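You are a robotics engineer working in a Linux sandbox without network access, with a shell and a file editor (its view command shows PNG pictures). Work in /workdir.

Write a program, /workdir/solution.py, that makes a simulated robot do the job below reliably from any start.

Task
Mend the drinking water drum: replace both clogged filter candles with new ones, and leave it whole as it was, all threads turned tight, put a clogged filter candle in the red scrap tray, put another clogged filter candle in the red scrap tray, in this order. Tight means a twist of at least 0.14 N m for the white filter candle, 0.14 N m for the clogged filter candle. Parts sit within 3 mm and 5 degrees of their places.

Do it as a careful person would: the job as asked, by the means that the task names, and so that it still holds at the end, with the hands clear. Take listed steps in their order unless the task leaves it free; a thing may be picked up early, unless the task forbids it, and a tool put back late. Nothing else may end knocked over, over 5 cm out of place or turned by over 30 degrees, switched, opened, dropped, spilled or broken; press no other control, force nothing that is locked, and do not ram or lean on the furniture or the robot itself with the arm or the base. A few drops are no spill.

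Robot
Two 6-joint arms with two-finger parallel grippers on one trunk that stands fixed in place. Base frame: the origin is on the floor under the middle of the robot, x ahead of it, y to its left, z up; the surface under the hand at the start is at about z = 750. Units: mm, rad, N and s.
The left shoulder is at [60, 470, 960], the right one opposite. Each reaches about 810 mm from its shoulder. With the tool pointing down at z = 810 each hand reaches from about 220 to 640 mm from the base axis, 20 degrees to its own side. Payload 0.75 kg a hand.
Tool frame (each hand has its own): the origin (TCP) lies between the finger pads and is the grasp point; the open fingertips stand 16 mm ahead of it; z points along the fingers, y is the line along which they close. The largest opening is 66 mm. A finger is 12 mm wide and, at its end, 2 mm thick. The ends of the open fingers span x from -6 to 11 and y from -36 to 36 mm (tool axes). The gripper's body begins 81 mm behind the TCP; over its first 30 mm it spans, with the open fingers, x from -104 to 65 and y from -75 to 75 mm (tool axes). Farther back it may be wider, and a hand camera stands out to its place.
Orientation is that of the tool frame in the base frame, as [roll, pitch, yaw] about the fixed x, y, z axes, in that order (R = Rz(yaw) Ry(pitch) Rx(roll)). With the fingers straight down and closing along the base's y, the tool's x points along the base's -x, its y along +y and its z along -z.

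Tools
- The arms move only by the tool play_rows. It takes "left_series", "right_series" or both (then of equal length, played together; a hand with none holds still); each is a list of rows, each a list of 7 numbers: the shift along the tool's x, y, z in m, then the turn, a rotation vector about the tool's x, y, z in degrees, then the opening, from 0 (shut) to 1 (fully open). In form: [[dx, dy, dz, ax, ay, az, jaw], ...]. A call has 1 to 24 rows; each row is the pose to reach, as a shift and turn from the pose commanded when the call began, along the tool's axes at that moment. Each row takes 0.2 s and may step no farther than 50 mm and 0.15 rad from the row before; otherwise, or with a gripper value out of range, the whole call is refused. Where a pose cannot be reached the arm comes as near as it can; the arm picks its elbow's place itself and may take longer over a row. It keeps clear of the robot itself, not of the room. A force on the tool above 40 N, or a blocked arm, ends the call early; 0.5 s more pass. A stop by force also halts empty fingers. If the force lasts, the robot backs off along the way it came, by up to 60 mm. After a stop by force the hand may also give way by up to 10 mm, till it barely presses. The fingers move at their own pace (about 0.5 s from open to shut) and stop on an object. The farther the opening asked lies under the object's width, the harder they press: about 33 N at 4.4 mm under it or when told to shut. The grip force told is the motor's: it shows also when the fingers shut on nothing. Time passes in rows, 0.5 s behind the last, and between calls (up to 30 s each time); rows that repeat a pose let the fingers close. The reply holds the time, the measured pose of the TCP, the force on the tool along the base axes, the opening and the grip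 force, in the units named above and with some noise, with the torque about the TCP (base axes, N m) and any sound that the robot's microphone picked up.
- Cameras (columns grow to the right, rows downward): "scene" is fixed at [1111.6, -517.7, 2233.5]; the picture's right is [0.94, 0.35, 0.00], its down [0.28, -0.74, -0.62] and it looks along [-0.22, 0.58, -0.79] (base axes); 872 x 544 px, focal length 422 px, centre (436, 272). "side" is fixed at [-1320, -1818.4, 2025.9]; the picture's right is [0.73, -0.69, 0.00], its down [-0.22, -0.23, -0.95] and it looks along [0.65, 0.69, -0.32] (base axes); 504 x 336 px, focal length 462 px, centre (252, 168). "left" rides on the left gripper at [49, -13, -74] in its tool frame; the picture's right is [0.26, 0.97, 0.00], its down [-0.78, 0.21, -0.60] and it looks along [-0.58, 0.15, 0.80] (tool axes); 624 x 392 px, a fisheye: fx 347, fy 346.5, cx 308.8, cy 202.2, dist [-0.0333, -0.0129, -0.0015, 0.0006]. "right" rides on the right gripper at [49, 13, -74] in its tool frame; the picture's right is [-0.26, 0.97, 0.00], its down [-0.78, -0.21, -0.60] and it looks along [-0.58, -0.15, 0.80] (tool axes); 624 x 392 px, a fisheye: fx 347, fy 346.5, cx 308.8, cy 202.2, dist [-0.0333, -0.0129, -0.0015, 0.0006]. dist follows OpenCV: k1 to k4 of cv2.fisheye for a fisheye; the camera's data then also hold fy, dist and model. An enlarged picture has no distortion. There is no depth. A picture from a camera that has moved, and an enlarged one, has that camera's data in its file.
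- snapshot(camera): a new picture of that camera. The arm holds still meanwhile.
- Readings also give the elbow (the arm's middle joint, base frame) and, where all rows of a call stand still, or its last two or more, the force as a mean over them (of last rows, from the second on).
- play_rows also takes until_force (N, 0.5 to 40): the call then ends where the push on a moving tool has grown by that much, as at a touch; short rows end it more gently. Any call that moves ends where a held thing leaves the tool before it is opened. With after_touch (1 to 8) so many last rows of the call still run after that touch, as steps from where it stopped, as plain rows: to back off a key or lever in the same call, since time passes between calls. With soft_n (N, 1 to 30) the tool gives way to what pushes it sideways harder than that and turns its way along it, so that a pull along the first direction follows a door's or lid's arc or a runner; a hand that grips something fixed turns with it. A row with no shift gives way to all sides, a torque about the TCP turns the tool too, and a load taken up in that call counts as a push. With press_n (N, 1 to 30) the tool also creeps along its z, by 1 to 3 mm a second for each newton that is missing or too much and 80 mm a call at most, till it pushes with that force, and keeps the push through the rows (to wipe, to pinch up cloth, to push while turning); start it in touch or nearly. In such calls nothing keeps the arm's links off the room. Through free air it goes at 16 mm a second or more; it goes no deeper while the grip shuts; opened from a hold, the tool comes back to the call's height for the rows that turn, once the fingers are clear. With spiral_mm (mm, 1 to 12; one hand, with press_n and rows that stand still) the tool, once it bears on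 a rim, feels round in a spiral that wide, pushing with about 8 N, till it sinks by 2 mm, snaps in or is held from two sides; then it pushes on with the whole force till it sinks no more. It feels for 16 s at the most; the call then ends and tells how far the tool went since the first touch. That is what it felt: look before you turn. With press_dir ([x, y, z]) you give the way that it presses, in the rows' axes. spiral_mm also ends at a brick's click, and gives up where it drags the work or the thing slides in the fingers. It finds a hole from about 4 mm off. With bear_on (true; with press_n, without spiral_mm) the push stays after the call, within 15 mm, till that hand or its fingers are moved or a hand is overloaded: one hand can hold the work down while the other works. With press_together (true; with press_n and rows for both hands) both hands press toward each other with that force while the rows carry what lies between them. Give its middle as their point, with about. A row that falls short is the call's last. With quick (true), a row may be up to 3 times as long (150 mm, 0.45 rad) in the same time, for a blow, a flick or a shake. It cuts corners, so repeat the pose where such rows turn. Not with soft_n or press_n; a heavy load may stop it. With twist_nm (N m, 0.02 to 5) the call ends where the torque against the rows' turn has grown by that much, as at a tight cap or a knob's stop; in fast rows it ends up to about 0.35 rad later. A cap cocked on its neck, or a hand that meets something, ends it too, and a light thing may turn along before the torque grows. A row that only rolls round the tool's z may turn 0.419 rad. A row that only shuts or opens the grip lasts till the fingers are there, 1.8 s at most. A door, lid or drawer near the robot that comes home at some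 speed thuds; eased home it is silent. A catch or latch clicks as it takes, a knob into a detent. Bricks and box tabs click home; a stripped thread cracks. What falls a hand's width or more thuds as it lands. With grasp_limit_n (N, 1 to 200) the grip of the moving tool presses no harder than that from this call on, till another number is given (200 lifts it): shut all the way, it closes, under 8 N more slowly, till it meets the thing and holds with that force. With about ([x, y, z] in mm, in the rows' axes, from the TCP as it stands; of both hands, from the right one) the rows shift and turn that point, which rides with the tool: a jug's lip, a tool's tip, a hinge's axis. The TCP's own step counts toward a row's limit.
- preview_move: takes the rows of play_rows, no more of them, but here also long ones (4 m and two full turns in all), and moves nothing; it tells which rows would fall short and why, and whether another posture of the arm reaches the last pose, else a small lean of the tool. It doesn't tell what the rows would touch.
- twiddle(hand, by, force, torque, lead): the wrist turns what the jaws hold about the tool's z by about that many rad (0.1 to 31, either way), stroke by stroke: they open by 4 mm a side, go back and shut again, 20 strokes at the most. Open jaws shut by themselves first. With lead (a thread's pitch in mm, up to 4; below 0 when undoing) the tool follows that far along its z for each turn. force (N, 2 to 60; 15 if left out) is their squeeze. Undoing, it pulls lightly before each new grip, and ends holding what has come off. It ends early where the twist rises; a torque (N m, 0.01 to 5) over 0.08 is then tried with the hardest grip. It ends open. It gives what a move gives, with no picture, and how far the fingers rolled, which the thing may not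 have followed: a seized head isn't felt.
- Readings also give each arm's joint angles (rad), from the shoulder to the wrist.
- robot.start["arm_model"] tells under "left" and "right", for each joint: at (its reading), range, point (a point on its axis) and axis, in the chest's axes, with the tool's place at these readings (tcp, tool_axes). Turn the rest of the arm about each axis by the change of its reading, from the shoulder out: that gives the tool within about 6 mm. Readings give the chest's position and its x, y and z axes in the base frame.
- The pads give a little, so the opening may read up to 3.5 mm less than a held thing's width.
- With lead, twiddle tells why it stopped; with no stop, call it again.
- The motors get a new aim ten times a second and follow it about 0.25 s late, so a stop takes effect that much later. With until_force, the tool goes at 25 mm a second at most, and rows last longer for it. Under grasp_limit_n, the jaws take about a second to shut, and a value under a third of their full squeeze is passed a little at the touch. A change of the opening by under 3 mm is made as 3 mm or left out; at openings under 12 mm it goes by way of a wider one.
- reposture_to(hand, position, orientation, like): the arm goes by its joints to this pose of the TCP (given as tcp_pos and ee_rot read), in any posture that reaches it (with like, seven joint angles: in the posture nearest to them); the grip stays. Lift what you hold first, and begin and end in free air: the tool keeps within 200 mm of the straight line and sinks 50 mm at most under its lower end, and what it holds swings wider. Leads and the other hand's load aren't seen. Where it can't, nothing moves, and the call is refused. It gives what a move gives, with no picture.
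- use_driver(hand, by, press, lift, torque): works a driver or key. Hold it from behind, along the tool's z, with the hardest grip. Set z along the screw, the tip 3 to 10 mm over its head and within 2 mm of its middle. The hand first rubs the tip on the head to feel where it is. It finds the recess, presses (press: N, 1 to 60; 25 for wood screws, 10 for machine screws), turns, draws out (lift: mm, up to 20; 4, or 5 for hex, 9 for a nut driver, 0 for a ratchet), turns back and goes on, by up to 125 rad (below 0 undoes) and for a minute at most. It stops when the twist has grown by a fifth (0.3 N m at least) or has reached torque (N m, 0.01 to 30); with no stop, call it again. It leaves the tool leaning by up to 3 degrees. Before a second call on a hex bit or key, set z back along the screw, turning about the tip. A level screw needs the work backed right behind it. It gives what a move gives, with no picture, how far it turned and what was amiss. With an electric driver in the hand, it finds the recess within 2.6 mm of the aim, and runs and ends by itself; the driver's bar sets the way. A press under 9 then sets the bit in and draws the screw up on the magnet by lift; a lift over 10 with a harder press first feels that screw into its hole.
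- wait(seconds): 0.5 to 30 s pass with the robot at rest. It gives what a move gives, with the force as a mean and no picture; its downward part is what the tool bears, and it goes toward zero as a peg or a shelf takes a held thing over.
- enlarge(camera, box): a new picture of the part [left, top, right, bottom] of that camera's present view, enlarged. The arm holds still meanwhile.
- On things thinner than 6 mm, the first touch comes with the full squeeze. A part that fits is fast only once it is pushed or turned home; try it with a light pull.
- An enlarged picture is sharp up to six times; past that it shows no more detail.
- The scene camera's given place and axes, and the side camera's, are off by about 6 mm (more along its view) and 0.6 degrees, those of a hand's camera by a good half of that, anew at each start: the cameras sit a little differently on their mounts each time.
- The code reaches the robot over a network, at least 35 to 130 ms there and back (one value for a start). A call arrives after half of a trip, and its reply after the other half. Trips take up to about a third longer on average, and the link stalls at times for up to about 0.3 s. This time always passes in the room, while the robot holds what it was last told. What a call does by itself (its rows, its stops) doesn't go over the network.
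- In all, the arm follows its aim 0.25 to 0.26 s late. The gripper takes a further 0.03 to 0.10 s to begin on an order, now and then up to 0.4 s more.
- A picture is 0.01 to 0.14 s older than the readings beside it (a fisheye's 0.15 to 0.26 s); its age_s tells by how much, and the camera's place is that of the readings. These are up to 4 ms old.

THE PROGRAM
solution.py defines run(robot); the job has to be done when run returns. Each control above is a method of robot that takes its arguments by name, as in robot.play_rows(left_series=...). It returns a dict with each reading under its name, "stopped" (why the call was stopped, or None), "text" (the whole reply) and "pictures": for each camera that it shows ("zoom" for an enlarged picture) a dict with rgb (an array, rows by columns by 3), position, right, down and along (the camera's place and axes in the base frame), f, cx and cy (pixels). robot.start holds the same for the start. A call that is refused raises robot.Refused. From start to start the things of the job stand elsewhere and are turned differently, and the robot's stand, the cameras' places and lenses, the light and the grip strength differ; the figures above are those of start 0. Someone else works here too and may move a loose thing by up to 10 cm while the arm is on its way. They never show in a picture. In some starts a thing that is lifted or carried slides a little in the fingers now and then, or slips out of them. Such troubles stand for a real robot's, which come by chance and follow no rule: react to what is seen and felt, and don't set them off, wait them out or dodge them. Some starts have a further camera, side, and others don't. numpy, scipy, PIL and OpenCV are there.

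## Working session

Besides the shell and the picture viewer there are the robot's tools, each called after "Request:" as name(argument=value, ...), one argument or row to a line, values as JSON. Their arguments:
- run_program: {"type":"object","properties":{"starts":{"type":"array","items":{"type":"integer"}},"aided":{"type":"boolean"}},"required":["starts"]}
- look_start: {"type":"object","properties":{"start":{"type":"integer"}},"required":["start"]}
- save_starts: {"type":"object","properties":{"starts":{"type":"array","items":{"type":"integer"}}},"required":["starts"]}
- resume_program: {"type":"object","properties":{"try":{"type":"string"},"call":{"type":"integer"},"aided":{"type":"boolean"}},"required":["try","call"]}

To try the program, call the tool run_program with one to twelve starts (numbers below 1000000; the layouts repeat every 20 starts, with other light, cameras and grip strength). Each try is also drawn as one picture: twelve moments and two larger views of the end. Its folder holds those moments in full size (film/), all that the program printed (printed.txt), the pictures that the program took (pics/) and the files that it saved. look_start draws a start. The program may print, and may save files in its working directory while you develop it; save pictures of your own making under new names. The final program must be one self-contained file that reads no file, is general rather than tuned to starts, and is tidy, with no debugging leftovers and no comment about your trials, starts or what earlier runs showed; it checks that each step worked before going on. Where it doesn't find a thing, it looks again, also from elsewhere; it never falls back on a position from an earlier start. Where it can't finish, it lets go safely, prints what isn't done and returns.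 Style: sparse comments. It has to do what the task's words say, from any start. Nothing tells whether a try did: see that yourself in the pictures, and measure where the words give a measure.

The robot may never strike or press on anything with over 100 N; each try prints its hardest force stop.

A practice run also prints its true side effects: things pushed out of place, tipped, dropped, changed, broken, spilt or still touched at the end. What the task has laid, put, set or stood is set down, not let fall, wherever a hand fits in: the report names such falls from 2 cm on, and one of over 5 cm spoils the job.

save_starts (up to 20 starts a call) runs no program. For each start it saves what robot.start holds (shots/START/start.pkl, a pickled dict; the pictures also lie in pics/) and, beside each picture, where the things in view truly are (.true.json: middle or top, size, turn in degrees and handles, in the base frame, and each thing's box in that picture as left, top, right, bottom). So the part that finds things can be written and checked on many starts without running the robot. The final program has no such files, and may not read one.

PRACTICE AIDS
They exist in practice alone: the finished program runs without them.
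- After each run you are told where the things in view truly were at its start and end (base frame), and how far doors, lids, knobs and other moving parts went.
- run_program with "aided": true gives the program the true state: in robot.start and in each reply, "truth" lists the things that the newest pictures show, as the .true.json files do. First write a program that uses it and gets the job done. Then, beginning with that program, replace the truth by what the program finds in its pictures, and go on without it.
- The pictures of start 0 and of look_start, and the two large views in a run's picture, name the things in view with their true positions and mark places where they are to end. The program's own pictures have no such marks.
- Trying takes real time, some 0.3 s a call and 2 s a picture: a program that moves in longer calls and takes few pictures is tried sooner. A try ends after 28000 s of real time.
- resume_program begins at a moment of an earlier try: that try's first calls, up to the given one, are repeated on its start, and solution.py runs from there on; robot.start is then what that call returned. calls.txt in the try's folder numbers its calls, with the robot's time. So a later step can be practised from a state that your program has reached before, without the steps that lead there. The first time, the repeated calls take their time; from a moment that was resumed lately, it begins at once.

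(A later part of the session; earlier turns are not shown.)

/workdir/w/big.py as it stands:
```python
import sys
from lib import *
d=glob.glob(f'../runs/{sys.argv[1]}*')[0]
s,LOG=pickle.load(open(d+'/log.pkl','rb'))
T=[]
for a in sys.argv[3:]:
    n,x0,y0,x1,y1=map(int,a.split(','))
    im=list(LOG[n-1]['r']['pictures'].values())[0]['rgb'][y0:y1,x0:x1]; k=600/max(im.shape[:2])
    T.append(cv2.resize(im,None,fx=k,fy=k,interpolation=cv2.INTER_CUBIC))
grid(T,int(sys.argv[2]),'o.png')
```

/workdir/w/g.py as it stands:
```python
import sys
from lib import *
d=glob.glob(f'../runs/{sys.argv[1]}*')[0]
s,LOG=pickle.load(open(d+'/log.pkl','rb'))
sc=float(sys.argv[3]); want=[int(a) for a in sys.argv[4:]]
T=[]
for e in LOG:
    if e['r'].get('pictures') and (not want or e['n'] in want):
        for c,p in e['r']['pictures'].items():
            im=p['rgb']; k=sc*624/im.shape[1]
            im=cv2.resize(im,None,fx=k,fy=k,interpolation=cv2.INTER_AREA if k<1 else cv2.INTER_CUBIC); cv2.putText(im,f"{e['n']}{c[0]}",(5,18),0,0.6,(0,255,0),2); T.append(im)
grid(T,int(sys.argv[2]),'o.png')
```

```bash
cd /workdir/w && sed -i 's/s,LOG=pickle.load(open(d+.\/log.pkl.,.rb.))/s,LOG=pickle.load(open(d+"\/log.pkl","rb"))[:2]/' g.py big.py && cat lib.py | head -30; for k in 0 2 8 19 10 1; do tail -1 ../runs/013_start$k/log.txt; done; grep -v "^#.* t[0-9]" ../runs/013_start8/log.txt | cut -c1-200 | grep -v SNAP | head -230
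```

```text
import pickle, numpy as np, cv2, json,sys,glob
def load(path):
    p=json.load(open(path.replace('.png','.json')))
    for k in ('position','right','down','along','dist'):
        if k in p: p[k]=np.array(p[k],float)
    p['rgb']=cv2.imread(path)[...,::-1].copy()
    return p
def proj(p,X):
    d=np.asarray(X,float)-p['position']
    x,y,z=d@p['right'],d@p['down'],d@p['along']
    if p.get('model')=='fisheye':
        r=np.hypot(x,y)+1e-9; th=np.arctan2(r,z); k=p['dist']
        td=th*(1+k[0]*th**2+k[1]*th**4+k[2]*th**6+k[3]*th**8)
        return np.stack([p['cx']+p['f']*td*x/r,p['cy']+p['fy']*td*y/r],-1)
    return np.stack([p['cx']+p['f']*x/z,p['cy']+p['f']*y/z],-1)
def circ(c,r,n=90):
    a=np.linspace(0,2*np.pi,n)
    return np.asarray(c,float)+r*np.stack([np.cos(a),np.sin(a),0*a],-1)
def draw(im,uv,col=(0,255,0),s=1):
    cv2.polylines(im,[np.round(((uv+0.5)*s-0.5)*16).astype(np.int32)],False,col,1,cv2.LINE_AA,4)
def grid(T,n,path):
    T=list(T)
    h=max(t.shape[0] for t in T); w=max(t.shape[1] for t in T)
    T=[np.pad(t,((0,h-t.shape[0]),(0,w-t.shape[1]),(0,0))) for t in T]
    while len(T)%n: T.append(np.zeros_like(T[0]))
    m=np.vstack([np.hstack(T[r*n:r*n+n]) for r in range(len(T)//n)])
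    cv2.imwrite(path,m[...,::-1])
END t 999.9 real 2512 cpu 164
END t 971.2 real 2371 cpu 159
END t 861.5 real 2195 cpu 125
END t 895.2 real 2144 cpu 131
END t 1007.1 real 2432 cpu 128
END t 703.0 real 1859 cpu 111
== wrapped [] try 0 t0
     plan [ 0.51 -0.35  1.55  0.    1.69 -0.26] [ 308.  333. 1178.] [ 0.22 -0.12 -0.97]
     find lid 0.86/118 [467.9 327.6 926.8] tilt 4.7 err [-12.1 -22.4  -3.2]
     plan [ 0.5  -0.02  1.43 -0.    1.73 -0.26] [ 369. -301. 1109.] [ 0.  0. -1.]
     find tray 0.84/55 [ 500.5 -114.7  783.3] tilt 4.7 yaw 0.0 err [-22.5  20.3  -2.7]
     find new0 0.64/44 [ 365.  -165.3  828.3] tilt 3.6 err [-20.   19.7   2.3]
     find new1 None
     plan [0.67 0.31 0.98 0.34 1.78 1.16] [ 371. -142. 1122.] [-0.16  0.29 -0.94]
     find new1 None
     plan [ 0.88  0.22  1.11 -0.27  1.6  -2.1 ] [ 392. -155. 1122.] [ 0.33 -0.02 -0.94]
     find new1 None
     plan [ 1.32  0.32  0.94 -0.18  1.71  0.5 ] [ 214.  -24. 1127.] [ 0.22  0.12 -0.97]
     find new1 0.70/55 [356.9 -92.4 826.5] tilt 2.0 err [-28.1   2.6   0.5]
     find tray 0.76/64 [ 509.6 -143.3  770.7] tilt 3.9 yaw -2.7 err [-13.4  -8.3 -15.3]
     find tray 0.85/79 [ 528.8 -126.7  802.5] tilt 3.2 yaw 0.6 err [ 5.8  8.3 16.5]
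     find tray 0.66/90 [ 496.7 -140.6  767.3] tilt 3.3 yaw -2.2 err [-26.3  -5.6 -18.7]
     find tray 0.68/91 [ 507.5 -141.9  784.7] tilt 3.5 yaw 0.3 err [-15.5  -6.9  -1.3]
     find tray 0.78/86 [ 534.8 -138.5  805. ] tilt 4.6 yaw -2.7 err [11.8 -3.5 19. ]
     find tray 0.80/94 [ 512.8 -127.8  783.7] tilt 2.5 yaw -1.6 err [-10.2   7.2  -2.3]
     plan [ 0.93  0.17  1.57  0.    0.89 -0.26] [ 362.   68. 1019.] [ 0.29 -0.39 -0.88]
     find lid 0.84/133 [468.1 345.6 917.6] tilt 5.5 err [-11.9  -4.4 -12.4]
     find lid 0.90/145 [460.3 342.  908. ] tilt 4.8 err [-19.7  -8.  -22. ]
     find lid 0.82/152 [490.9 348.3 944.4] tilt 5.4 err [10.9 -1.7 14.4]
     find lid 0.89/143 [469.  344.1 918.7] tilt 4.4 err [-11.   -5.9 -11.3]
     find lid 0.86/142 [489.2 361.9 942.2] tilt 5.1 err [ 9.2 11.9 12.2]
     find lid 0.90/132 [469.1 345.2 911.9] tilt 4.5 err [-10.9  -4.8 -18.1]
     find tray 0.69/77 [ 517.2 -142.5  791.7] tilt 6.3 yaw 2.1 err [-5.8 -7.5  5.7]
     calibrate 17 median 5.4 bad 3
     calibrate 37 median 1.8 bad 1
     calibrate 38 median 1.7 bad 1
   ERR [ 1.93 -0.03 -0.06 -5.07  0.45 -0.63] [3.13 2.07 0.91] [ 0.1   0.07 -0.03] [-0.15 -0.89 -0.08]
   ERR [ 1.3  -0.2   0.62 -4.01 -0.18  0.8 ] [-2.7   0.42  2.6 ] [-0.38 -0.19 -0.  ] [0.15 0.89 0.29]
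   AT lid [477.6 350.9 918.7]
   AT tray [ 521.  -136.3  813.5]
   AT drum [477.6 350.9 917. ]
   AT new0 [ 381.9 -185.9  830.5]
   AT new1 [382.6 -95.7 831.1]
== open_drum [] try 0 t74.6
     plan [ 0.28 -0.12  1.89  0.    0.95 -0.  ] [653. 528. 804.] [ 0.39 -0.11 -0.91]
     track lid 0.75/158 [478.  356.6 928.8] tilt 0.3 err [-2.   6.6 -1.2] moved [ 0.3  5.7 -1.4] 
     track lid 0.71/170 [479.7 352.4 929.8] tilt 0.2 err [-0.3  2.4 -0.2] moved [ 1.8 -4.3 -0.4] 
     track lid 0.77/136 [479.2 354.  959.7] tilt 0.6 err [-0.8  2.  -1.3] moved [-0.1  0.1 -0.9] 
     track lid 0.80/135 [656.5 526.3 960.1] tilt 0.5 err [-0.5  1.3 -1.9] moved [ 0.   0.  -0.1] 
     track lid 0.87/156 [659.5 522.5 778.2] tilt 0.6 err [-0.5 -2.5 -1.8] moved [ 2.4 -5.  -2. ] 
== find_sockets [] try 0 t117.4
     plan [ 0.28  0.09  1.39  0.    1.66 -0.26] [ 430.  363. 1082.] [ 0. -0. -1.]
     find drum None
     plan [0.21 0.39 0.95 0.2  1.96 0.63] [ 472.  346. 1089.] [-0.2  -0.14 -0.97]
     find drum 0.72/327 [476.3 351.4 835.5] tilt 0.3 yaw 89.2 err [-3.7  1.4 -2.5]
     track drum 0.72/326 [476.4 351.4 835.6] tilt 0.2 yaw 89.2 err [-3.6  1.4 -2.4] moved [-0.1 -0.  -2.4] 
== take_out [0] try 0 t129.7
     plan [ 0.38  0.33  1.41 -0.    1.4   1.8 ] [476. 302. 890.] [ 0. -0. -1.]
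     track drum 0.79/432 [476.8 351.  835.6] tilt 0.6 yaw 89.5 err [-3.2  1.  -2.4] moved [-0.5 -0.1 -2.4] 
     track drum 0.75/401 [476.9 353.2 836.9] tilt 0.4 yaw 90.0 err [-3.1  3.2 -1.1] moved [ 0.4  1.9 -1.1] 
     track drum 0.78/450 [477.1 350.4 837.7] tilt 0.5 yaw 88.9 err [-2.9  0.4 -0.3] moved [ 0.4 -2.3 -0.3] 
     turn True undone 0.2
     track drum 0.72/268 [475.5 352.7 837.2] tilt 0.2 yaw 88.2 err [-2.5  2.7 -0.8] moved [-1.7  1.7 -0.8] 
     turn True undone 1.48
     turn True undone 29.52
     track drum 0.81/178 [474.  349.  837.8] tilt 0.2 yaw 88.6 err [-3.   2.  -0.2] moved [-1.3 -3.5 -0.2] 
     plan [0.39 0.3  1.21 0.01 1.62 1.87] [473. 295. 891.] [ 0.01 -0.01 -1.  ]
== lay_aside ['clogged0'] try 0 t211.9
     track clogged0 0.79/129 [ 471.9  295.5 1002.1] tilt 2.7 err [-4.1  2.5  0.1] moved [-0.1 -3.3  1.2] 
     plan [0.74 0.8  0.87 0.53 1.38 1.71] [399.  27. 859.] [-0.26  0.44 -0.86]
     track clogged0 0.84/117 [395.1  28.5 853.4] tilt 23.5 err [-3.9 -0.5 -0.6] moved [-1.8  0.1 -9.1] 
     track clogged0 0.88/150 [395.9  27.1 855.6] tilt 23.5 err [-2.1 -1.9  1.6] moved [ 0.6 -1.2  2.1] 
     track clogged0 0.81/131 [395.4  27.4 853. ] tilt 23.4 err [-2.6 -1.6  2. ] moved [1.3 0.3 0.9] 
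     plan [ 1.07  0.94  0.79  0.02  0.88 -0.04] [368.  91. 843.] [ 0.23  0.45 -0.86]
REFUSED reposture_to it found no way there; nothing moved
     track clogged0 0.86/129 [377.8 114.1 858. ] tilt 88.6 err [-2.2 -1.9  2. ] moved [0.  0.2 0.1] 
     track clogged0 0.83/117 [382.4 119.1 783.1] tilt 86.6 err [-2.6  0.1  0.1] moved [ 1.7  1.7 -1.1] 
== put_in [0] try 0 t248.6
     plan [0.37 0.19 2.61 2.31 0.8  0.29] [ 382. -186.  883.] [ 0.44  0.74 -0.5 ]
     track new0 0.78/116 [ 384.4 -182.7  827.5] tilt 1.1 err [-0.6  2.3  1.5] moved [2.5 3.1 0.4] 
     track new0 0.81/150 [ 383.9 -184.2  828.6] tilt 1.2 err [-1.1  0.8  2.6] moved [-0.5 -1.5  1.1] 
     track new0 0.84/132 [ 383.6 -187.3  884.8] tilt 1.9 err [-1.4  0.7  2.8] moved [ 1.3 -2.   0.7] 
     plan [ 0.87  0.21  1.71  0.12  0.71 -0.25] [392.  46. 902.] [ 0.26 -0.43 -0.87]
     track new0 0.68/96 [400.2  28.3 864.9] tilt 30.0 err [-5.8 -1.7 -0.1] moved [-2.1 -0.6 -1.8] 
     track new0 0.74/124 [401.9  28.7 869.4] tilt 30.2 err [-4.1 -1.3  3.4] moved [1.4 0.1 3.8] 
     track new0 0.73/122 [402.1  28.8 870.2] tilt 30.2 err [-3.9 -1.2  4.2] moved [0.1 0.1 0.8] 
     track new0 0.76/127 [402.5  31.3 869.2] tilt 29.9 err [-3.5 -0.7  3.2] moved [-0.3  1.9 -2.3] 
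     plan [ 0.39  0.3   1.21 -0.    1.62  1.8 ] [474. 299. 891.] [ 0. -0. -1.]
     track drum 0.66/156 [472.1 348.3 831.3] tilt 0.2 yaw 88.6 err [-4.9  1.3 -6.7] moved [-1.6 -0.8 -6.7] 
     track new0 0.78/131 [471.5 297.8 997. ] tilt 2.8 err [-4.5  1.8  1. ] moved [-0.2 -2.  -3.5] 
     track drum 0.77/180 [472.9 347.9 837.4] tilt 0.4 yaw 89.9 err [-4.1  0.9 -0.6] moved [ 0.7  0.  -0.7] 
     track new0 0.72/130 [468.1 298.7 860.6] tilt 0.4 err [-3.9  0.7  0.6] moved [-0.1  0.5 -0.4] 
     gauge [ 5.1 11.9]
     track drum 0.78/203 [473.6 349.5 837.6] tilt 0.2 yaw 89.9 err [-3.4  2.5 -0.4] moved [ 0.4  1.2 -0.4] 
     track new0 0.70/130 [472.8 300.5 867.1] tilt 0.4 err [-3.2  2.5  0.1] moved [ 0.  -0.  -0.1] 
     gauge [ 0.9 18.4]
     track drum 0.78/178 [473.1 349.5 837.4] tilt 0.3 yaw 88.7 err [-3.9  1.5 -0.6] moved [-0.2  0.3 -0.6] 
     track new0 0.71/131 [472.5 299.5 855.8] tilt 0.5 err [-4.5  1.5 -0.2] moved [-0.  -0.2  0.1] 
     gauge [0.8 7.1]
     turn True undone 23.35
== screw_home [0] try 0 t330.3
     plan [0.39 0.31 1.41 0.   1.42 1.8 ] [472. 300. 896.] [ 0. -0. -1.]
     track drum 0.71/422 [474.  351.  837.6] tilt 0.3 yaw 89.2 err [-3.   3.  -0.4] moved [ 0.4  1.1 -0.4] 
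     track drum 0.75/440 [472.3 348.7 837. ] tilt 0.5 yaw 90.2 err [-4.7  0.7 -1. ] moved [-1.4 -1.8 -1. ] 
     turn True undone 1.22
     turn False undone 0.26
     turn False undone 0.13
     track drum 0.76/324 [463.8 350.1 837.7] tilt 0.3 yaw 85.8 err [-4.2  1.1 -0.3] moved [-8.6  1.2 -0.3] 
     track new0 0.73/98 [460.7 300.5 848.2] tilt 0.4 err [-4.3  1.5 -0.8] moved [-11.7   1.8  -0.2] 
     gauge [ 0.6 -0.7]
== take_out [1] try 0 t421.1
     plan [ 0.17  0.21  1.59  0.    1.35 -1.  ] [467. 400. 890.] [ 0. -0. -1.]
     track drum 0.70/399 [465.9 349.1 836.9] tilt 0.3 yaw 85.6 err [-2.1  0.1 -1.1] moved [ 2.6 -1.1 -1.1] 
     track drum 0.65/390 [467.2 350.7 836.4] tilt 0.2 yaw 86.0 err [-0.8  1.7 -1.6] moved [ 1.2  1.  -1.6] 
     turn True undone 0.19
     track drum 0.66/183 [467.3 349.3 836.9] tilt 0.3 yaw 85.3 err [-1.7  0.3 -1.1] moved [ 0.1 -0.6 -1.1] 
     turn True undone 1.49
     turn True undone 29.52
     track drum 0.62/82 [472.1 348.1 837.1] tilt 0.1 yaw 85.7 err [-1.9  1.1 -0.9] moved [ 4.6 -1.6 -0.9] 
     plan [ 0.18  0.22  1.35 -0.02  1.57 -0.89] [477. 397. 886.] [ 0.01  0.02 -1.  ]
== lay_aside ['clogged1'] try 0 t501.2
     track clogged1 0.85/129 [ 478.6  393.1 1004.5] tilt 1.0 err [-2.4  1.1 -0.5] moved [ 4.4 -2.3  0.1] 
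     plan [0.74 0.81 0.84 0.52 1.4  1.71] [399.  25. 859.] [-0.26  0.43 -0.87]
     track clogged1 0.83/122 [396.9  25.5 861. ] tilt 29.4 err [-2.1 -0.5 -0. ] moved [-1.3 -1.9 -1.6] 
     track clogged1 0.88/150 [396.7  24.6 862.2] tilt 29.4 err [-2.3 -1.4  1.2] moved [-0.2 -0.9  1.3] 
     track clogged1 0.82/130 [396.7  25.  860.3] tilt 29.6 err [-2.3 -2.   1.3] moved [ 1.7  0.8 -0.7] 
     plan [ 0.93  0.88  0.9  -0.02  0.84  0.05] [436.  32. 845.] [ 0.31  0.39 -0.87]
REFUSED reposture_to it found no way there; nothing moved
     track clogged1 0.85/131 [455.3  53.9 866.9] tilt 89.5 err [-2.7 -2.1  0.9] moved [ 0.   0.1 -0.1] 
     track clogged1 0.80/115 [460.7  57.  784. ] tilt 88.8 err [-3.3 -1.   1. ] moved [ 4.9  0.5 -0. ] 
== put_in [1] try 0 t538.3
     plan [ 1.28  1.05  0.86 -0.87  1.84 -0.99] [383. -96. 883.] [ 0.58 -0.64 -0.5 ]
     track new1 0.87/124 [381.2 -98.2 822.5] tilt 0.8 err [-3.8 -3.2 -3.5] moved [-1.3 -2.5 -5.1] 
     track new1 0.86/150 [382.7 -95.5 829. ] tilt 0.2 err [-2.3 -0.5  3. ] moved [1.4 2.7 6.5] 
     track new1 0.85/144 [382.6 -96.5 828.5] tilt 0.4 err [-2.4 -1.5  2.5] moved [-0.1 -0.9 -0.5] 
     track new1 0.72/131 [382.3 -94.8 885.4] tilt 0.7 err [-3.7 -0.8  1.4] moved [-0.7  1.3 -0.6] 
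REFUSED reposture_to it found no way there; nothing moved
     plan [ 0.64  0.23  1.69  0.51  0.93 -1.1 ] [396.  87. 898.] [ 0.02 -0.5  -0.86]
     track new1 0.63/94 [393.2  61.2 858.6] tilt 30.7 err [-6.8 -2.8 -2.4] moved [-3.7 -5.6 -4.4] 
     track new1 0.63/127 [396.2  63.9 863.4] tilt 30.4 err [-3.8 -0.1  2.4] moved [3.  2.7 4.8] 
     track new1 0.65/122 [396.5  64.2 864.4] tilt 30.4 err [-3.5  0.2  3.4] moved [0.6 0.7 1.7] 
     track new1 0.69/129 [396.1  62.2 863.7] tilt 30.4 err [-3.9 -0.8  2.7] moved [ 1.5  0.8 -2.3] 
     plan [ 0.17  0.22  1.34 -0.    1.58  2.2 ] [477. 399. 890.] [ 0.  0. -1.]
     track drum 0.74/156 [467.5 347.4 837.1] tilt 0.1 yaw 85.7 err [-6.5  0.4 -0.9] moved [-4.6 -0.7 -0.9] 
     track new1 0.79/131 [ 472.2  400.6 1000.2] tilt 0.3 err [-4.8  0.6 -0.8] moved [ 0.1 -0.1 -0.3] 
     track drum 0.82/127 [470.4 346.9 837.3] tilt 0.1 yaw 85.8 err [-3.6 -0.1 -0.7] moved [ 3.  -0.5 -0.7] 
     track new1 0.82/129 [468.6 400.1 865.4] tilt 0.4 err [-4.4  0.1 -0.6] moved [-0. -0. -0.] 
     gauge [ 6.8 17.1]
     track drum 0.77/156 [471.  348.7 837.7] tilt 0.2 yaw 86.5 err [-3.   1.7 -0.3] moved [ 0.3  1.8 -0.3] 
     track new1 0.81/129 [473.4 397.3 867.9] tilt 0.3 err [-3.6  2.3 -0.1] moved [ 0. -0.  0.] 
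     gauge [ 1.5 19.2]
     track drum 0.78/157 [468.9 348.4 837. ] tilt 0.3 yaw 85.2 err [-5.1  1.4 -1. ] moved [-2.2 -0.6 -1. ] 
     track new1 0.79/130 [471.7 401.  867.5] tilt 0.1 err [-4.3  1.  -0.5] moved [-0.  0.  0.] 
     gauge [ 3.1 19.3]
     track drum 0.75/141 [469.3 346.9 837. ] tilt 0.4 yaw 85.5 err [-4.7 -0.1 -1. ] moved [ 0.6 -0.8 -1. ] 
     track new1 0.72/127 [475.2 398.7 859.4] tilt 3.1 err [-3.8 -0.3 -0.6] moved [-0.8  1.1  0.2] 
     gauge [ 5.8 11.9]
     track drum 0.76/165 [468.8 347.7 837.1] tilt 0.3 yaw 85.5 err [-5.2  0.7 -0.9] moved [-0.7  0.5 -0.9] 
     track new1 0.72/126 [472.  395.9 866.9] tilt 0.4 err [-4.   0.9 -0.1] moved [0.1 0.1 0. ] 
     gauge [ 2.  18.8]
     track drum 0.77/155 [469.1 346.9 837.3] tilt 0.3 yaw 85.8 err [-4.9 -0.1 -0.7] moved [ 0.4 -0.6 -0.7] 
     track new1 0.71/127 [470.8 399.7 867.9] tilt 0.5 err [-4.2 -0.3 -0.1] moved [-0.1  0.  -0. ] 
     gauge [ 3.3 19.9]
     track drum 0.76/161 [470.  348.1 837.2] tilt 0.3 yaw 86.8 err [-4.   1.1 -0.8] moved [ 0.9  1.  -0.8] 
     track new1 0.73/126 [470.3 397.1 867.1] tilt 0.4 err [-3.7  1.1  0.1] moved [ 0. -0.  0.] 
     gauge [ 2.8 19. ]
     track drum 0.71/111 [470.2 348.4 836.9] tilt 0.2 yaw 87.0 err [-3.8  1.4 -1.1] moved [ 0.2  0.3 -1.1] 
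     track new1 0.66/123 [473.2 398.5 854.8] tilt 0.2 err [-3.8  1.5 -1.2] moved [-0.2  0.3 -0.2] 
     gauge [0.5 7. ]
     turn True undone 23.34
== screw_home [1] try 0 t641.1
     plan [ 0.17  0.22  1.55  0.    1.37 -1.  ] [473. 399. 896.] [ 0. -0. -1.]
     track drum 0.67/395 [470.1 348.1 837.3] tilt 0.3 yaw 87.3 err [-2.9  0.1 -0.7] moved [ 0.6 -0.2 -0.7] 
     track drum 0.67/412 [470.9 350.3 836.4] tilt 0.3 yaw 87.6 err [-2.1  2.3 -1.6] moved [ 0.6  1.6 -1.6] 
     turn True undone 1.22
     turn False undone 0.2
     turn False undone 0.09
     track drum 0.64/271 [467.  351.8 837.6] tilt 0.5 yaw 87.4 err [-3.  -0.2 -0.4] moved [-3.6  2.4 -0.5] 
     track new1 0.61/97 [469.6 401.8 848.8] tilt 0.5 err [-2.4 -0.2 -0.2] moved [-3.4  1.6  1.2] 
     gauge [0.4 0.6]
== close_drum [] try 0 t731.0
     plan [ 0.28  0.05  1.44  0.    1.65 -0.26] [ 420.  365. 1081.] [ 0. -0. -1.]
     find drum None
     plan [0.21 0.34 1.03 0.19 1.93 0.62] [ 462.  347. 1088.] [-0.2  -0.14 -0.97]
     find drum 0.65/327 [465.6 353.7 835.6] tilt 0.8 yaw 87.3 err [-4.4  1.7 -2.4]
     track drum 0.65/328 [465.7 353.7 835.6] tilt 0.5 yaw 87.3 err [-4.3  1.7 -2.4] moved [-0.2 -0.1 -2.4] 
     plan [-0.09  0.57  1.42 -0.    0.73  0.  ] [463. 354. 954.] [ 0.41  0.02 -0.91]
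     track lid 0.87/155 [660.2 524.1 777.3] tilt 0.4 err [ 0.2 -0.9 -2.7] moved [ 0.8  1.7 -2.9] 
     track lid 0.85/169 [660.2 526.5 779.6] tilt 0.2 err [ 0.2  1.5 -0.4] moved [ 0.1  2.5 -0.6] 
     track lid 0.86/170 [659.8 523.9 778.4] tilt 0.1 err [-0.2 -1.1 -1.6] moved [-0.4 -2.6 -1.8] 
     track lid 0.85/137 [658.8 527.4 961.9] tilt 0.7 err [-0.2 -0.6 -2.1] moved [-0.1  1.8 -1.2] 
     track lid 0.81/137 [466.1 354.3 966.7] tilt 0.5 err [-0.9  2.3 -1.3] moved [-0.   0.  -0.1] 
     track lid 0.86/137 [467.4 354.1 929.6] tilt 0.3 err [-0.6  2.1 -1.4] moved [-0.3 -0.1  0. ] 
     lean [0.3 0.1]
     track lid 0.76/152 [468.  354.1 930.1] tilt 0.3 err [-1.   3.1  0.1] moved [ 1.3  1.6 -0.1] 
     lean [-0.1  0.2]
== scrap ['clogged1'] try 0 t779.9
     plan [ 0.92  0.75  1.23 -0.01  0.61  0.02] [463.  61. 844.] [ 0.32  0.41 -0.86]
     track clogged1 0.82/122 [459.3  60.  781.9] tilt 88.4 err [-4.7  2.  -2.1] moved [-1.4  3.  -2.2] 
     track clogged1 0.87/152 [461.3  56.9 785. ] tilt 88.2 err [-2.7 -1.1  1. ] moved [ 1.9 -3.1  3.1] 
     track clogged1 0.85/146 [461.3  57.  785.5] tilt 88.2 err [-2.7 -1.   1.5] moved [0.  0.1 0.5] 
     plan [ 0.8   0.34  1.22 -0.36  1.47 -1.  ] [ 443. -174. 1041.] [ 0.33 -0.16 -0.93]
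     find tray 0.64/21 [ 521.6 -159.9  786. ] tilt 0.1 yaw -0.4 err [ -1.4 -24.9  -0. ]
     track tray 0.64/21 [ 521.6 -159.9  786. ] tilt 0.0 yaw -0.3 err [ -1.4 -24.9  -0. ] moved [-0.1  0.  -0. ] 
     track clogged1 0.80/134 [ 446.3 -179.5 1045.1] tilt 47.5 err [-3.7 -1.5  0.1] moved [ 0.9 -0.9  0.3] 
     plan [ 0.64  0.54  1.52 -0.56  0.8   1.19] [ 501. -201.  851.] [ 0.5  -0.1  -0.86]
     track clogged1 0.82/136 [ 528.8 -209.7  870.8] tilt 89.9 err [-4.2 -0.7 -0.2] moved [0. 0. 0.] 
     track clogged1 0.75/124 [ 530.7 -210.9  787.4] tilt 88.3 err [-2.3 -1.9  0.4] moved [ 2.  -4.2 -0.7] 
     plan [ 0.59  0.43  1.02 -0.    1.69 -0.26] [ 457. -203. 1044.] [ 0.  0. -1.]
     find tray 0.87/96 [ 519.4 -144.2  785.4] tilt 0.8 yaw 0.2 err [-4.6  0.8 -0.6]
     track tray 0.78/92 [ 522.4 -143.9  780.4] tilt 2.3 yaw 0.6 err [-1.6  1.1 -5.6] moved [ 2.2 -0.4 -5.6] 
     track clogged1 0.55/72 [ 530.2 -211.8  788.3] tilt 88.6 err [-2.8 -2.8  1.3] moved [-0.5 -0.9  0.9] 
== scrap ['clogged0'] try 0 t816.1
     plan [ 1.07  0.76  1.23  0.02  0.56 -0.03] [385. 123. 843.] [ 0.26  0.49 -0.84]
     track clogged0 0.76/126 [384.2 120.5 781.7] tilt 85.6 err [-0.8  1.5 -1.3] moved [ 1.8  1.4 -1.4] 
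     track clogged0 0.80/147 [382.6 118.7 784.1] tilt 87.1 err [-2.4 -0.3  1.1] moved [-1.7 -1.7  2.6] 
     track clogged0 0.75/150 [383.  118.4 784.6] tilt 87.2 err [-2.  -0.6  1.6] moved [ 0.4 -0.3  0.5] 
     plan [0.43 0.33 1.26 0.36 1.45 0.47] [ 461. -207. 1035.] [-0.05  0.36 -0.93]
     find tray None
     plan [ 0.69  0.51  0.91 -0.27  1.52 -2.07] [ 505. -170. 1050.] [ 0.32 -0.09 -0.94]
REFUSED reposture_to it found no way there; nothing moved
     find tray None
     plan [ 0.72  0.26  1.31 -0.04  1.04 -1.76] [ 467. -118. 1063.] [ 0.4   0.31 -0.86]
     find tray 0.79/37 [ 523.  -132.8  786.2] tilt 0.1 yaw 0.2 err [-1.  12.2  0.2]
     track tray 0.78/37 [ 523.  -132.8  786. ] tilt 0.0 yaw 0.3 err [-1.  12.2  0. ] moved [-0.1 -0.   0. ] 
     track clogged0 0.83/138 [ 469.6 -119.8 1068.8] tilt 58.3 err [-0.4 -3.8  1.8] moved [-0.8 -1.   0.7] 
     plan [ 0.76  0.71  1.21 -0.37  0.79  0.74] [502. -93. 849.] [ 0.49  0.12 -0.86]
     track clogged0 0.72/136 [532.3 -83.6 898.7] tilt 87.8 err [-2.7 -2.6 -0.3] moved [-0.2 -0.  -0.1] 
     track clogged0 0.82/120 [533.2 -88.  787.7] tilt 88.3 err [-3.8 -2.   0.7] moved [ 2.9 -1.9 -0.4] 
     plan [ 0.63  0.51  0.9  -0.    1.74 -0.26] [ 460. -179. 1044.] [ 0.  0. -1.]
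     find tray 0.82/90 [ 520.3 -147.2  781. ] tilt 1.5 yaw 0.1 err [-3.7 -2.2 -5. ]
     track tray 0.75/91 [ 519.8 -147.1  782.5] tilt 0.2 yaw -0.4 err [-4.2 -2.1 -3.5] moved [-0.4  0.8 -3.5] 
     track clogged0 0.66/70 [534.9 -88.9 788.9] tilt 88.8 err [-2.1 -2.9  1.9] moved [ 1.7 -0.9  1.2] 
== clear [] try 0 t857.5
END t 861.5 real 2195 cpu 125
```

View /workdir/runs/013_start8/film.png

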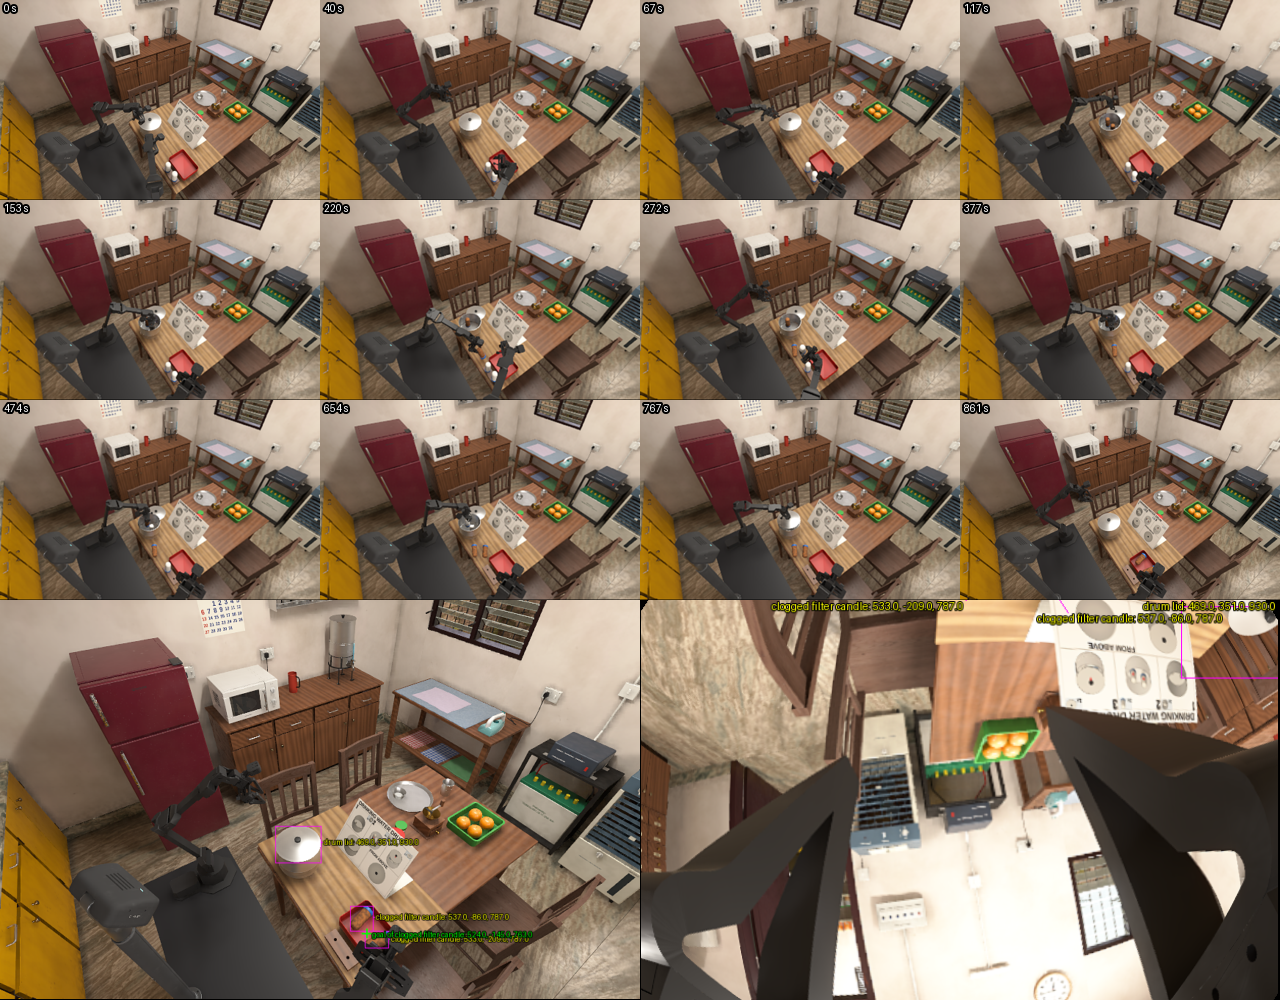

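```bash
cd /workdir/w && cat > t.sh <<'E'
#!/bin/bash
# context of troubles: t.sh RUN before
f=$(ls -d ../runs/$1*)/log.txt; grep -v "SNAP" $f | cut -c1-${3:-210} | grep -B${2:-6} "TROUBLE"
E
chmod +x t.sh; ./t.sh 013_start0 7; echo; echo ======; ./t.sh 013_start19 7
```

```text
#556 t831.7 lower.move r 2 [527.9, -278.0, 811.6] q [ 0.47  0.57  1.64 -0.34  0.69  0.96] F [4.6, 1.2, 31.8] Mz 0.05 w 42.8
#557 t832.8 lower.move r 2 [527.5, -278.4, 810.7] q [ 0.47  0.57  1.64 -0.34  0.69  0.93] F [11.8, 7.0, 31.3] Mz -0.34 w 42.8
#558 t834.8 lower.move r 8 [527.7, -277.0, 804.3] q [ 0.47  0.58  1.66 -0.35  0.65  0.97] F [1.7, 1.7, -0.1] Mz 0.05 w 41.8 stops so far: 1, the hardest at 40 N stopped in row 7 (right hand): the force on the t
#559 t835.8 release.press r 2 [527.7, -277.1, 804.4] q [ 0.47  0.58  1.66 -0.35  0.66  0.97] F [9.4, 3.9, -2.5] Mz 0.03 w 41.8 stops so far: 1, the hardest at 40 N
#560 t837.9 release.grip r 2 [528.0, -277.5, 804.6] q [ 0.48  0.58  1.66 -0.36  0.66  0.98] F [2.5, -0.1, 1.1] Mz -0.03 w 57.6 stops so far: 1, the hardest at 40 N
#561 t839.7 release.move r 6 [497.7, -277.3, 878.2] q [ 0.5   0.38  1.72 -0.31  0.8   0.91] F [13.3, 6.3, -4.0] Mz 0.1 w 57.6 stops so far: 1, the hardest at 40 N
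     track clogged0 0.36/130 [ 531.3 -276.6  807.2] tilt 85.8 err [14.3  1.4 -3.8] moved [14.4  2.  18.9] UNSURE
!! TROUBLE the clogged candle was not seen at its place ['scrap', 'lay', 'see']
--
     find clogged0 None
     plan [ 1.06  0.35  1.25 -0.43  1.21 -0.89] [ 386.   52. 1040.] [ 0.5  -0.1  -0.86]
#584 t880.5 go.jump l 0 [385.0, 43.9, 1028.5] q [ 1.07  0.38  1.24 -0.44  1.2  -0.93] F [9.6, -16.9, 2.0] Mz -0.13 w 56.9 stops so far: 1, the hardest at 40 N
     find clogged0 None
     plan [ 0.94  0.63  0.93  0.38  1.24 -1.12] [352. -49. 995.] [-0.08 -0.48 -0.88]
#586 t884.2 go.jump l 0 [346.2, -51.7, 994.9] q [ 0.95  0.63  0.94  0.36  1.24 -1.16] F [-13.0, 15.9, -3.7] Mz 0.05 w 56.9 stops so far: 1, the hardest at 40 N
     find clogged0 None
!! TROUBLE the clogged candle cannot be found ['scrap', 'fetch', 'seek']
--
     find clogged0 None
     plan [ 0.53  0.34  1.41  0.43  1.08 -1.26] [468. 150. 995.] [ 0.09 -0.48 -0.88]
#611 t927.9 go.jump l 0 [469.0, 146.0, 981.9] q [ 0.53  0.36  1.41  0.41  1.07 -1.29] F [14.7, -9.2, -1.0] Mz 0.13 w 56.9 stops so far: 1, the hardest at 40 N
     find clogged0 None
     plan [1.07 0.34 1.52 0.65 0.77 0.05] [251. -49. 990.] [-0.12 -0.67 -0.74]
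#613 t931.4 go.jump l 0 [248.0, -53.4, 989.4] q [1.07 0.34 1.52 0.65 0.77 0.04] F [7.0, -12.2, -1.1] Mz -0.25 w 56.9 stops so far: 1, the hardest at 40 N
     find clogged0 None
!! TROUBLE the clogged candle cannot be found ['scrap', 'fetch', 'seek']

======
#143 t240.3 release.move l 6 [448.5, 90.4, 998.9] q [ 0.61  0.43  1.26  0.49  1.16 -0.94] F [-0.9, -1.1, -8.6] Mz 0.14 w 57.7
#144 t242.2 go.jump l 0 [328.6, 383.7, 1278.6] q [ 0.27 -0.47  1.4   0.06  1.54  0.04] F [8.8, -4.0, 11.4] Mz -0.08 w 57.7
     track clogged0 0.74/132 [455.   23.  901.4] tilt 30.3 err [ 5.  -2.   2.4] moved [ 0.9 -0.3  1.2] 
     plan [ 0.99  1.03  0.62 -0.    0.96  0.01] [419.  75. 843.] [ 0.28  0.42 -0.86]
REFUSED reposture_to it found no way there; nothing moved
#146 t248.4 jump.jump r 0 [442.9, 57.7, 841.6] q [0.89 0.99 0.74 0.22 1.04 1.05] F [21.6, 25.4, 0.2] Mz 0.05 w 45.4
#147 t250.6 jump.jump r 0 [430.2, 98.3, 827.6] q [0.99 1.11 0.56 0.01 1.03 0.06] F [-10.4, -15.0, 0.4] Mz 0.03 w 45.4 stops so far: 1, the hardest at 40 N stopped (right hand): the force on the tool passed its 
!! TROUBLE the right arm was stopped ['lay_aside', 'lay', 'go', 'jump', 'jump', 'ended']
--
#533 t821.4 close_on.move r 2 [494.0, 51.7, 784.6] q [ 0.88  1.06  0.85 -0.02  0.68  0.07] F [-15.2, -19.3, 3.4] Mz 0.0 w 66.1 stops so far: 1, the hardest at 40 N
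#534 t822.4 close_on.move r 2 [492.0, 50.2, 780.4] q [ 0.88  1.06  0.86 -0.02  0.68  0.04] F [3.9, 4.6, 2.7] Mz 0.0 w 66.1 stops so far: 1, the hardest at 40 N
#535 t823.4 close_on.move r 2 [492.2, 52.5, 783.6] q [ 0.88  1.06  0.85 -0.01  0.68  0.02] F [-15.6, -19.7, 4.4] Mz 0.05 w 66.1 stops so far: 1, the hardest at 40 N
#536 t824.6 shut.grip r 2 [492.9, 53.3, 784.0] q [ 0.88  1.06  0.84 -0.01  0.68  0.02] F [2.3, 3.2, 5.5] Mz -0.04 w 45.6 stops so far: 1, the hardest at 40 N
#537 t826.4 pick_up.move r 6 [486.7, 47.6, 810.8] q [0.88 1.02 0.83 0.   0.79 0.01] F [0.5, -0.2, -10.2] Mz 0.02 w 45.6 stops so far: 1, the hardest at 40 N
     plan [ 0.73  0.53  0.92 -0.36  1.57 -1.06] [ 497. -173. 1041.] [ 0.32 -0.18 -0.93]
#538 t828.0 go.jump r 0 [490.9, 52.5, 837.7] q [0.88 0.98 0.83 0.   0.79 0.02] F [2.5, 4.3, -1.0] Mz 0.03 w 45.6 stops so far: 2, the hardest at 40 N stopped (right hand): the force on the tool passed its limit
!! TROUBLE the right arm was stopped ['scrap', 'seek', 'look_at', 'go', 'jump', 'ended']
```

```bash
cd /workdir/w && ./t.sh 013_start1/ 7
```

```text
../runs/013_start1/log.txt:#138 t217.7 lower.move r 3 [414.2, -32.4, 824.2] q [ 1.01  0.66  1.51 -0.62  0.64  1.26] F [1.8, 1.7, 4.2] Mz -0.19 w 45.6
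../runs/013_start1/log.txt:#139 t218.9 lower.move r 3 [412.7, -40.4, 796.4] q [ 1.01  0.7   1.51 -0.63  0.62  1.29] F [-1.2, 2.7, 3.9] Mz -0.11 w 45.6
../runs/013_start1/log.txt:#140 t220.6 lower.move r 5 [413.3, -40.2, 786.3] q [ 1.01  0.72  1.52 -0.66  0.6   1.33] F [-4.0, -3.9, 10.1] Mz -0.29 w 45.6
../runs/013_start1/log.txt:#141 t221.6 release.press r 2 [413.3, -40.0, 786.2] q [ 1.01  0.72  1.52 -0.66  0.59  1.33] F [5.4, 11.2, -1.2] Mz -0.31 w 45.6
../runs/013_start1/log.txt:#142 t222.8 release.grip r 2 [413.3, -40.1, 786.3] q [ 1.    0.72  1.52 -0.66  0.59  1.33] F [2.0, 3.0, -3.1] Mz 0.14 w 57.5
../runs/013_start1/log.txt:#143 t224.6 release.move r 6 [375.2, -45.9, 849.5] q [ 1.07  0.53  1.63 -0.59  0.69  1.28] F [8.8, 14.8, -6.5] Mz 0.08 w 57.5
../runs/013_start1/log.txt:     track clogged0 0.19/110 [405.9 -37.8 782. ] tilt 89.6 err [-7.1 50.2 -2. ] moved [-0.5  3.9 -2. ] UNSURE
../runs/013_start1/log.txt:!! TROUBLE the clogged candle was not seen at its place ['lay_aside', 'lay', 'see']
--
../runs/013_start1/log.txt:#324 t490.6 turn.roll l 15 [431.9, 205.9, 893.9] q [ 0.61  0.43  1.53  0.02  1.19 -2.94] F [-1.0, 1.3, -1.0] Mz -0.04 w 57.1
../runs/013_start1/log.txt:#325 t491.8 shut.grip l 2 [432.2, 206.5, 893.9] q [ 0.61  0.43  1.53  0.02  1.19 -2.95] F [8.0, -4.0, 3.4] Mz -0.03 w 45.7
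../runs/013_start1/log.txt:#326 t495.4 turn.roll l 15 [434.6, 209.4, 894.4] q [0.6  0.43 1.53 0.01 1.19 2.93] F [3.5, 0.5, 0.3] Mz 0.01 w 45.6
../runs/013_start1/log.txt:#327 t496.4 turn.press l 2 [434.6, 209.4, 894.5] q [0.6  0.43 1.53 0.01 1.19 2.94] F [0.1, 2.7, -3.2] Mz -0.14 w 45.6
../runs/013_start1/log.txt:#328 t498.5 turn.grip l 2 [434.6, 209.4, 894.5] q [0.6  0.43 1.53 0.01 1.19 2.94] F [-2.7, 2.0, -0.9] Mz 0.02 w 57.6
../runs/013_start1/log.txt:#329 t502.1 turn.roll l 15 [431.7, 205.2, 895.1] q [ 0.61  0.43  1.53  0.02  1.19 -2.92] F [-5.2, 2.7, -3.6] Mz 0.41 w 58.0
../runs/013_start1/log.txt:#330 t503.5 shut.grip l 2 [432.4, 204.1, 895.3] q [ 0.61  0.43  1.52  0.02  1.19 -2.95] F [-0.5, -0.3, -1.9] Mz 0.05 w 0.0
../runs/013_start1/log.txt:!! TROUBLE the left hand has no proper grip ['take_out', 'wrapped', 'turn', 'shut']
--
../runs/013_start1/log.txt:#332 t505.9 release.grip l 2 [432.0, 204.5, 895.5] q [ 0.61  0.43  1.52  0.02  1.19 -2.96] F [6.9, -5.7, 3.2] Mz 0.0 w 57.6
../runs/013_start1/log.txt:#333 t507.7 release.move l 6 [429.3, 206.7, 966.0] q [ 0.61  0.35  1.4   0.02  1.39 -2.95] F [-0.5, 0.9, -9.4] Mz 0.02 w 57.8
../runs/013_start1/log.txt:== take_out [1] try 1 t507.7
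../runs/013_start1/log.txt:     plan [ 0.62  0.25  1.52 -0.    1.27 -1.  ] [432. 202. 896.] [ 0. -0. -1.]
../runs/013_start1/log.txt:#334 t510.9 close_on.grip l 2 [429.6, 206.0, 967.9] q [ 0.61  0.35  1.4   0.02  1.39 -2.95] F [-2.9, 2.2, -1.4] Mz 0.02 w 65.8
../runs/013_start1/log.txt:#335 t513.2 go.jump l 0 [418.6, 206.3, 981.7] q [ 0.62  0.25  1.5   0.03  1.3  -0.99] F [16.4, -11.2, 3.1] Mz -0.04 w 65.8
../runs/013_start1/log.txt:     track drum 0.09/417 [418.7 143.  839.9] tilt 0.8 yaw 88.7 err [ 60.7 -93.    1.9] moved [-10.2  -7.7   1.9] UNSURE
../runs/013_start1/log.txt:!! TROUBLE the drum was not seen at its place ['take_out', 'grip_socket', 'close_on', 'see']
--
../runs/013_start1/log.txt:#356 t555.8 shut.grip l 2 [312.7, 255.0, 898.4] q [ 0.69  0.07  2.06  0.04  1.03 -2.95] F [0.9, -1.7, 0.0] Mz 0.04 w 46.1
../runs/013_start1/log.txt:#357 t558.9 turn.roll l 12 [313.5, 255.4, 899.3] q [0.69 0.07 2.05 0.03 1.04 1.83] F [4.2, -2.1, 5.4] Mz -0.07 w 46.1
../runs/013_start1/log.txt:     turn True undone 29.52
../runs/013_start1/log.txt:#358 t560.3 take_out.move l 4 [313.4, 256.6, 907.7] q [0.68 0.06 2.03 0.03 1.08 1.84] F [2.1, -0.5, -21.4] Mz -0.02 w 46.1
../runs/013_start1/log.txt:#359 t561.5 take_out.move l 3 [312.9, 255.8, 914.5] q [0.69 0.04 2.03 0.03 1.09 1.81] F [2.1, -0.4, -19.6] Mz -0.02 w 46.2
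../runs/013_start1/log.txt:     track drum 0.04/210 [369.4 232.6 836.3] tilt 0.3 yaw 156.5 err [ 81.4 -60.4 -12.7] moved [ 6.7 -3.2 -1.7] UNSURE
../runs/013_start1/log.txt:#361 t563.4 take_out.move l 4 [314.2, 254.2, 900.9] q [0.69 0.07 2.04 0.03 1.05 1.81] F [2.2, -1.5, 9.7] Mz 0.03 w 46.1
../runs/013_start1/log.txt:!! TROUBLE the clogged candle is not free of its thread ['take_out']
--
../runs/013_start1/log.txt:#363 t566.0 release.grip l 2 [314.2, 254.2, 901.0] q [0.69 0.07 2.04 0.04 1.05 1.81] F [-3.8, 4.2, -2.3] Mz -0.02 w 57.1
../runs/013_start1/log.txt:#364 t567.9 release.move l 6 [314.2, 253.9, 978.6] q [ 0.69 -0.05  1.9   0.04  1.28  1.81] F [0.2, 0.1, -8.8] Mz -0.01 w 57.1
../runs/013_start1/log.txt:== take_out [1] try 3 t567.9
../runs/013_start1/log.txt:     plan [ 0.69 -0.05  1.9   0.    1.29 -0.2 ] [317. 257. 896.] [ 0. -0. -1.]
../runs/013_start1/log.txt:#365 t571.1 close_on.grip l 2 [314.5, 253.6, 979.6] q [ 0.69 -0.05  1.9   0.03  1.28  1.81] F [-3.0, 1.4, -1.1] Mz 0.0 w 66.0
../runs/013_start1/log.txt:#366 t573.5 go.jump l 0 [315.1, 259.4, 984.3] q [ 0.68 -0.05  1.88  0.02  1.33 -0.22] F [-9.1, 7.5, -5.6] Mz 0.02 w 66.0
../runs/013_start1/log.txt:     track drum 0.19/419 [366.  233.6 834.4] tilt 0.4 yaw 158.8 err [ 75.  -62.4  -3.6] moved [ 4.  -2.  -3.6] UNSURE
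../runs/013_start1/log.txt:!! TROUBLE the drum was not seen at its place ['take_out', 'grip_socket', 'close_on', 'see']
--
../runs/013_start1/log.txt:#453 t689.4 release.press r 2 [347.1, -178.9, 860.6] q [0.68 0.26 1.96 0.32 0.78 1.99] F [0.7, -2.1, -1.5] Mz 0.05 w 44.9
../runs/013_start1/log.txt:#454 t690.6 release.grip r 2 [347.1, -178.8, 860.7] q [0.68 0.26 1.96 0.32 0.78 2.  ] F [0.8, -0.4, -0.7] Mz 0.09 w 57.8
../runs/013_start1/log.txt:#455 t692.5 release.move r 6 [347.4, -196.0, 928.1] q [0.65 0.12 1.9  0.28 0.98 2.04] F [-1.4, 1.2, -8.7] Mz -0.08 w 57.8
../runs/013_start1/log.txt:#456 t694.8 go.jump r 0 [338.3, -381.3, 1280.3] q [ 0.29 -0.47  1.42  0.02  1.48  0.  ] F [0.7, 1.4, -8.3] Mz 0.01 w 57.8
../runs/013_start1/log.txt:     track new1 0.72/125 [ 346.7 -176.9  863.9] tilt 45.7 err [-0.3 -1.9  2.9] moved [-0.4  0.1  0. ] 
../runs/013_start1/log.txt:     plan [ 0.56 -0.35  1.99  0.01  1.51 -0.61] [272. 333. 889.] [-0.01 -0.01 -1.  ]
../runs/013_start1/log.txt:#458 t696.9 go.jump l 0 [355.2, -91.3, 874.4] q [ 0.97  0.76  1.16  0.56  0.75 -0.8 ] F [-5.5, 6.4, 0.8] Mz -0.08 w 45.6 stops so far: 1, the hardest at 40 N stopped (left hand): the 
../runs/013_start1/log.txt:!! TROUBLE the left arm was stopped ['put_in', 'go', 'jump', 'ended']
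../runs/013_start1/log.txt:#459 t698.3 recover.move l 4 [354.5, -101.9, 907.9] q [ 0.98  0.73  1.13  0.56  0.75 -0.79] F [1.3, -1.3, -10.1] Mz 0.19 w 45.6 stops so far: 1, the hardest at 40 N
../runs/013_start1/log.txt:== put_in [1] try 1 t698.3
../runs/013_start1/log.txt:     track new1 0.38/125 [ 356.5 -126.5  870.8] tilt 45.0 err [  0.5  10.5 -17.2] moved [ 0.5  2.8 -3.2] UNSURE
../runs/013_start1/log.txt:!! TROUBLE the new candle was not seen at its place ['put_in', 'see']
../runs/013_start1/log.txt:#461 t699.8 recover.move l 3 [355.0, -102.4, 921.0] q [ 0.98  0.72  1.1   0.53  0.79 -0.76] F [-0.2, -1.3, -10.4] Mz 0.14 w 45.6 stops so far: 1, the hardest at 40 N
../runs/013_start1/log.txt:== put_in [1] try 2 t699.8
../runs/013_start1/log.txt:     track new1 0.36/127 [ 356.9 -125.6  883.7] tilt 42.7 err [  0.9  11.4 -17.3] moved [ 0.4  3.8 -4. ] UNSURE
../runs/013_start1/log.txt:!! TROUBLE the new candle was not seen at its place ['put_in', 'see']
../runs/013_start1/log.txt:#463 t701.4 recover.move l 3 [355.5, -102.6, 936.2] q [ 0.98  0.71  1.06  0.51  0.83 -0.73] F [-2.0, 0.5, -11.1] Mz 0.14 w 45.6 stops so far: 1, the hardest at 40 N
../runs/013_start1/log.txt:== put_in [1] try 3 t701.4
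../runs/013_start1/log.txt:     track new1 0.41/124 [ 359.5 -127.2  899.4] tilt 44.6 err [  2.5  10.8 -16.6] moved [ 2.3  3.  -3.2] UNSURE
../runs/013_start1/log.txt:!! TROUBLE the new candle was not seen at its place ['put_in', 'see']
../runs/013_start1/log.txt:#465 t703.0 recover.move l 3 [355.8, -102.2, 950.7] q [ 0.98  0.7   1.03  0.49  0.87 -0.7 ] F [-0.2, 0.4, -10.8] Mz 0.15 w 45.6 stops so far: 1, the hardest at 40 N
../runs/013_start1/log.txt:== put_in [1] try 4 t703.0
../runs/013_start1/log.txt:     track new1 0.35/129 [ 358.5 -125.7  912.6] tilt 41.8 err [  1.5  12.3 -17.4] moved [ 1.4  4.3 -4.3] UNSURE
../runs/013_start1/log.txt:!! TROUBLE the new candle was not seen at its place ['put_in', 'see']grep: ../runs/013_start1/film: Is a directory
grep: ../runs/013_start1/film.png: binary file matches
grep: ../runs/013_start1/log.pkl: binary file matches
grep: ../runs/013_start1/pics: Is a directory
grep: ../runs/013_start1/solution.py/log.txt: Not a directory
```

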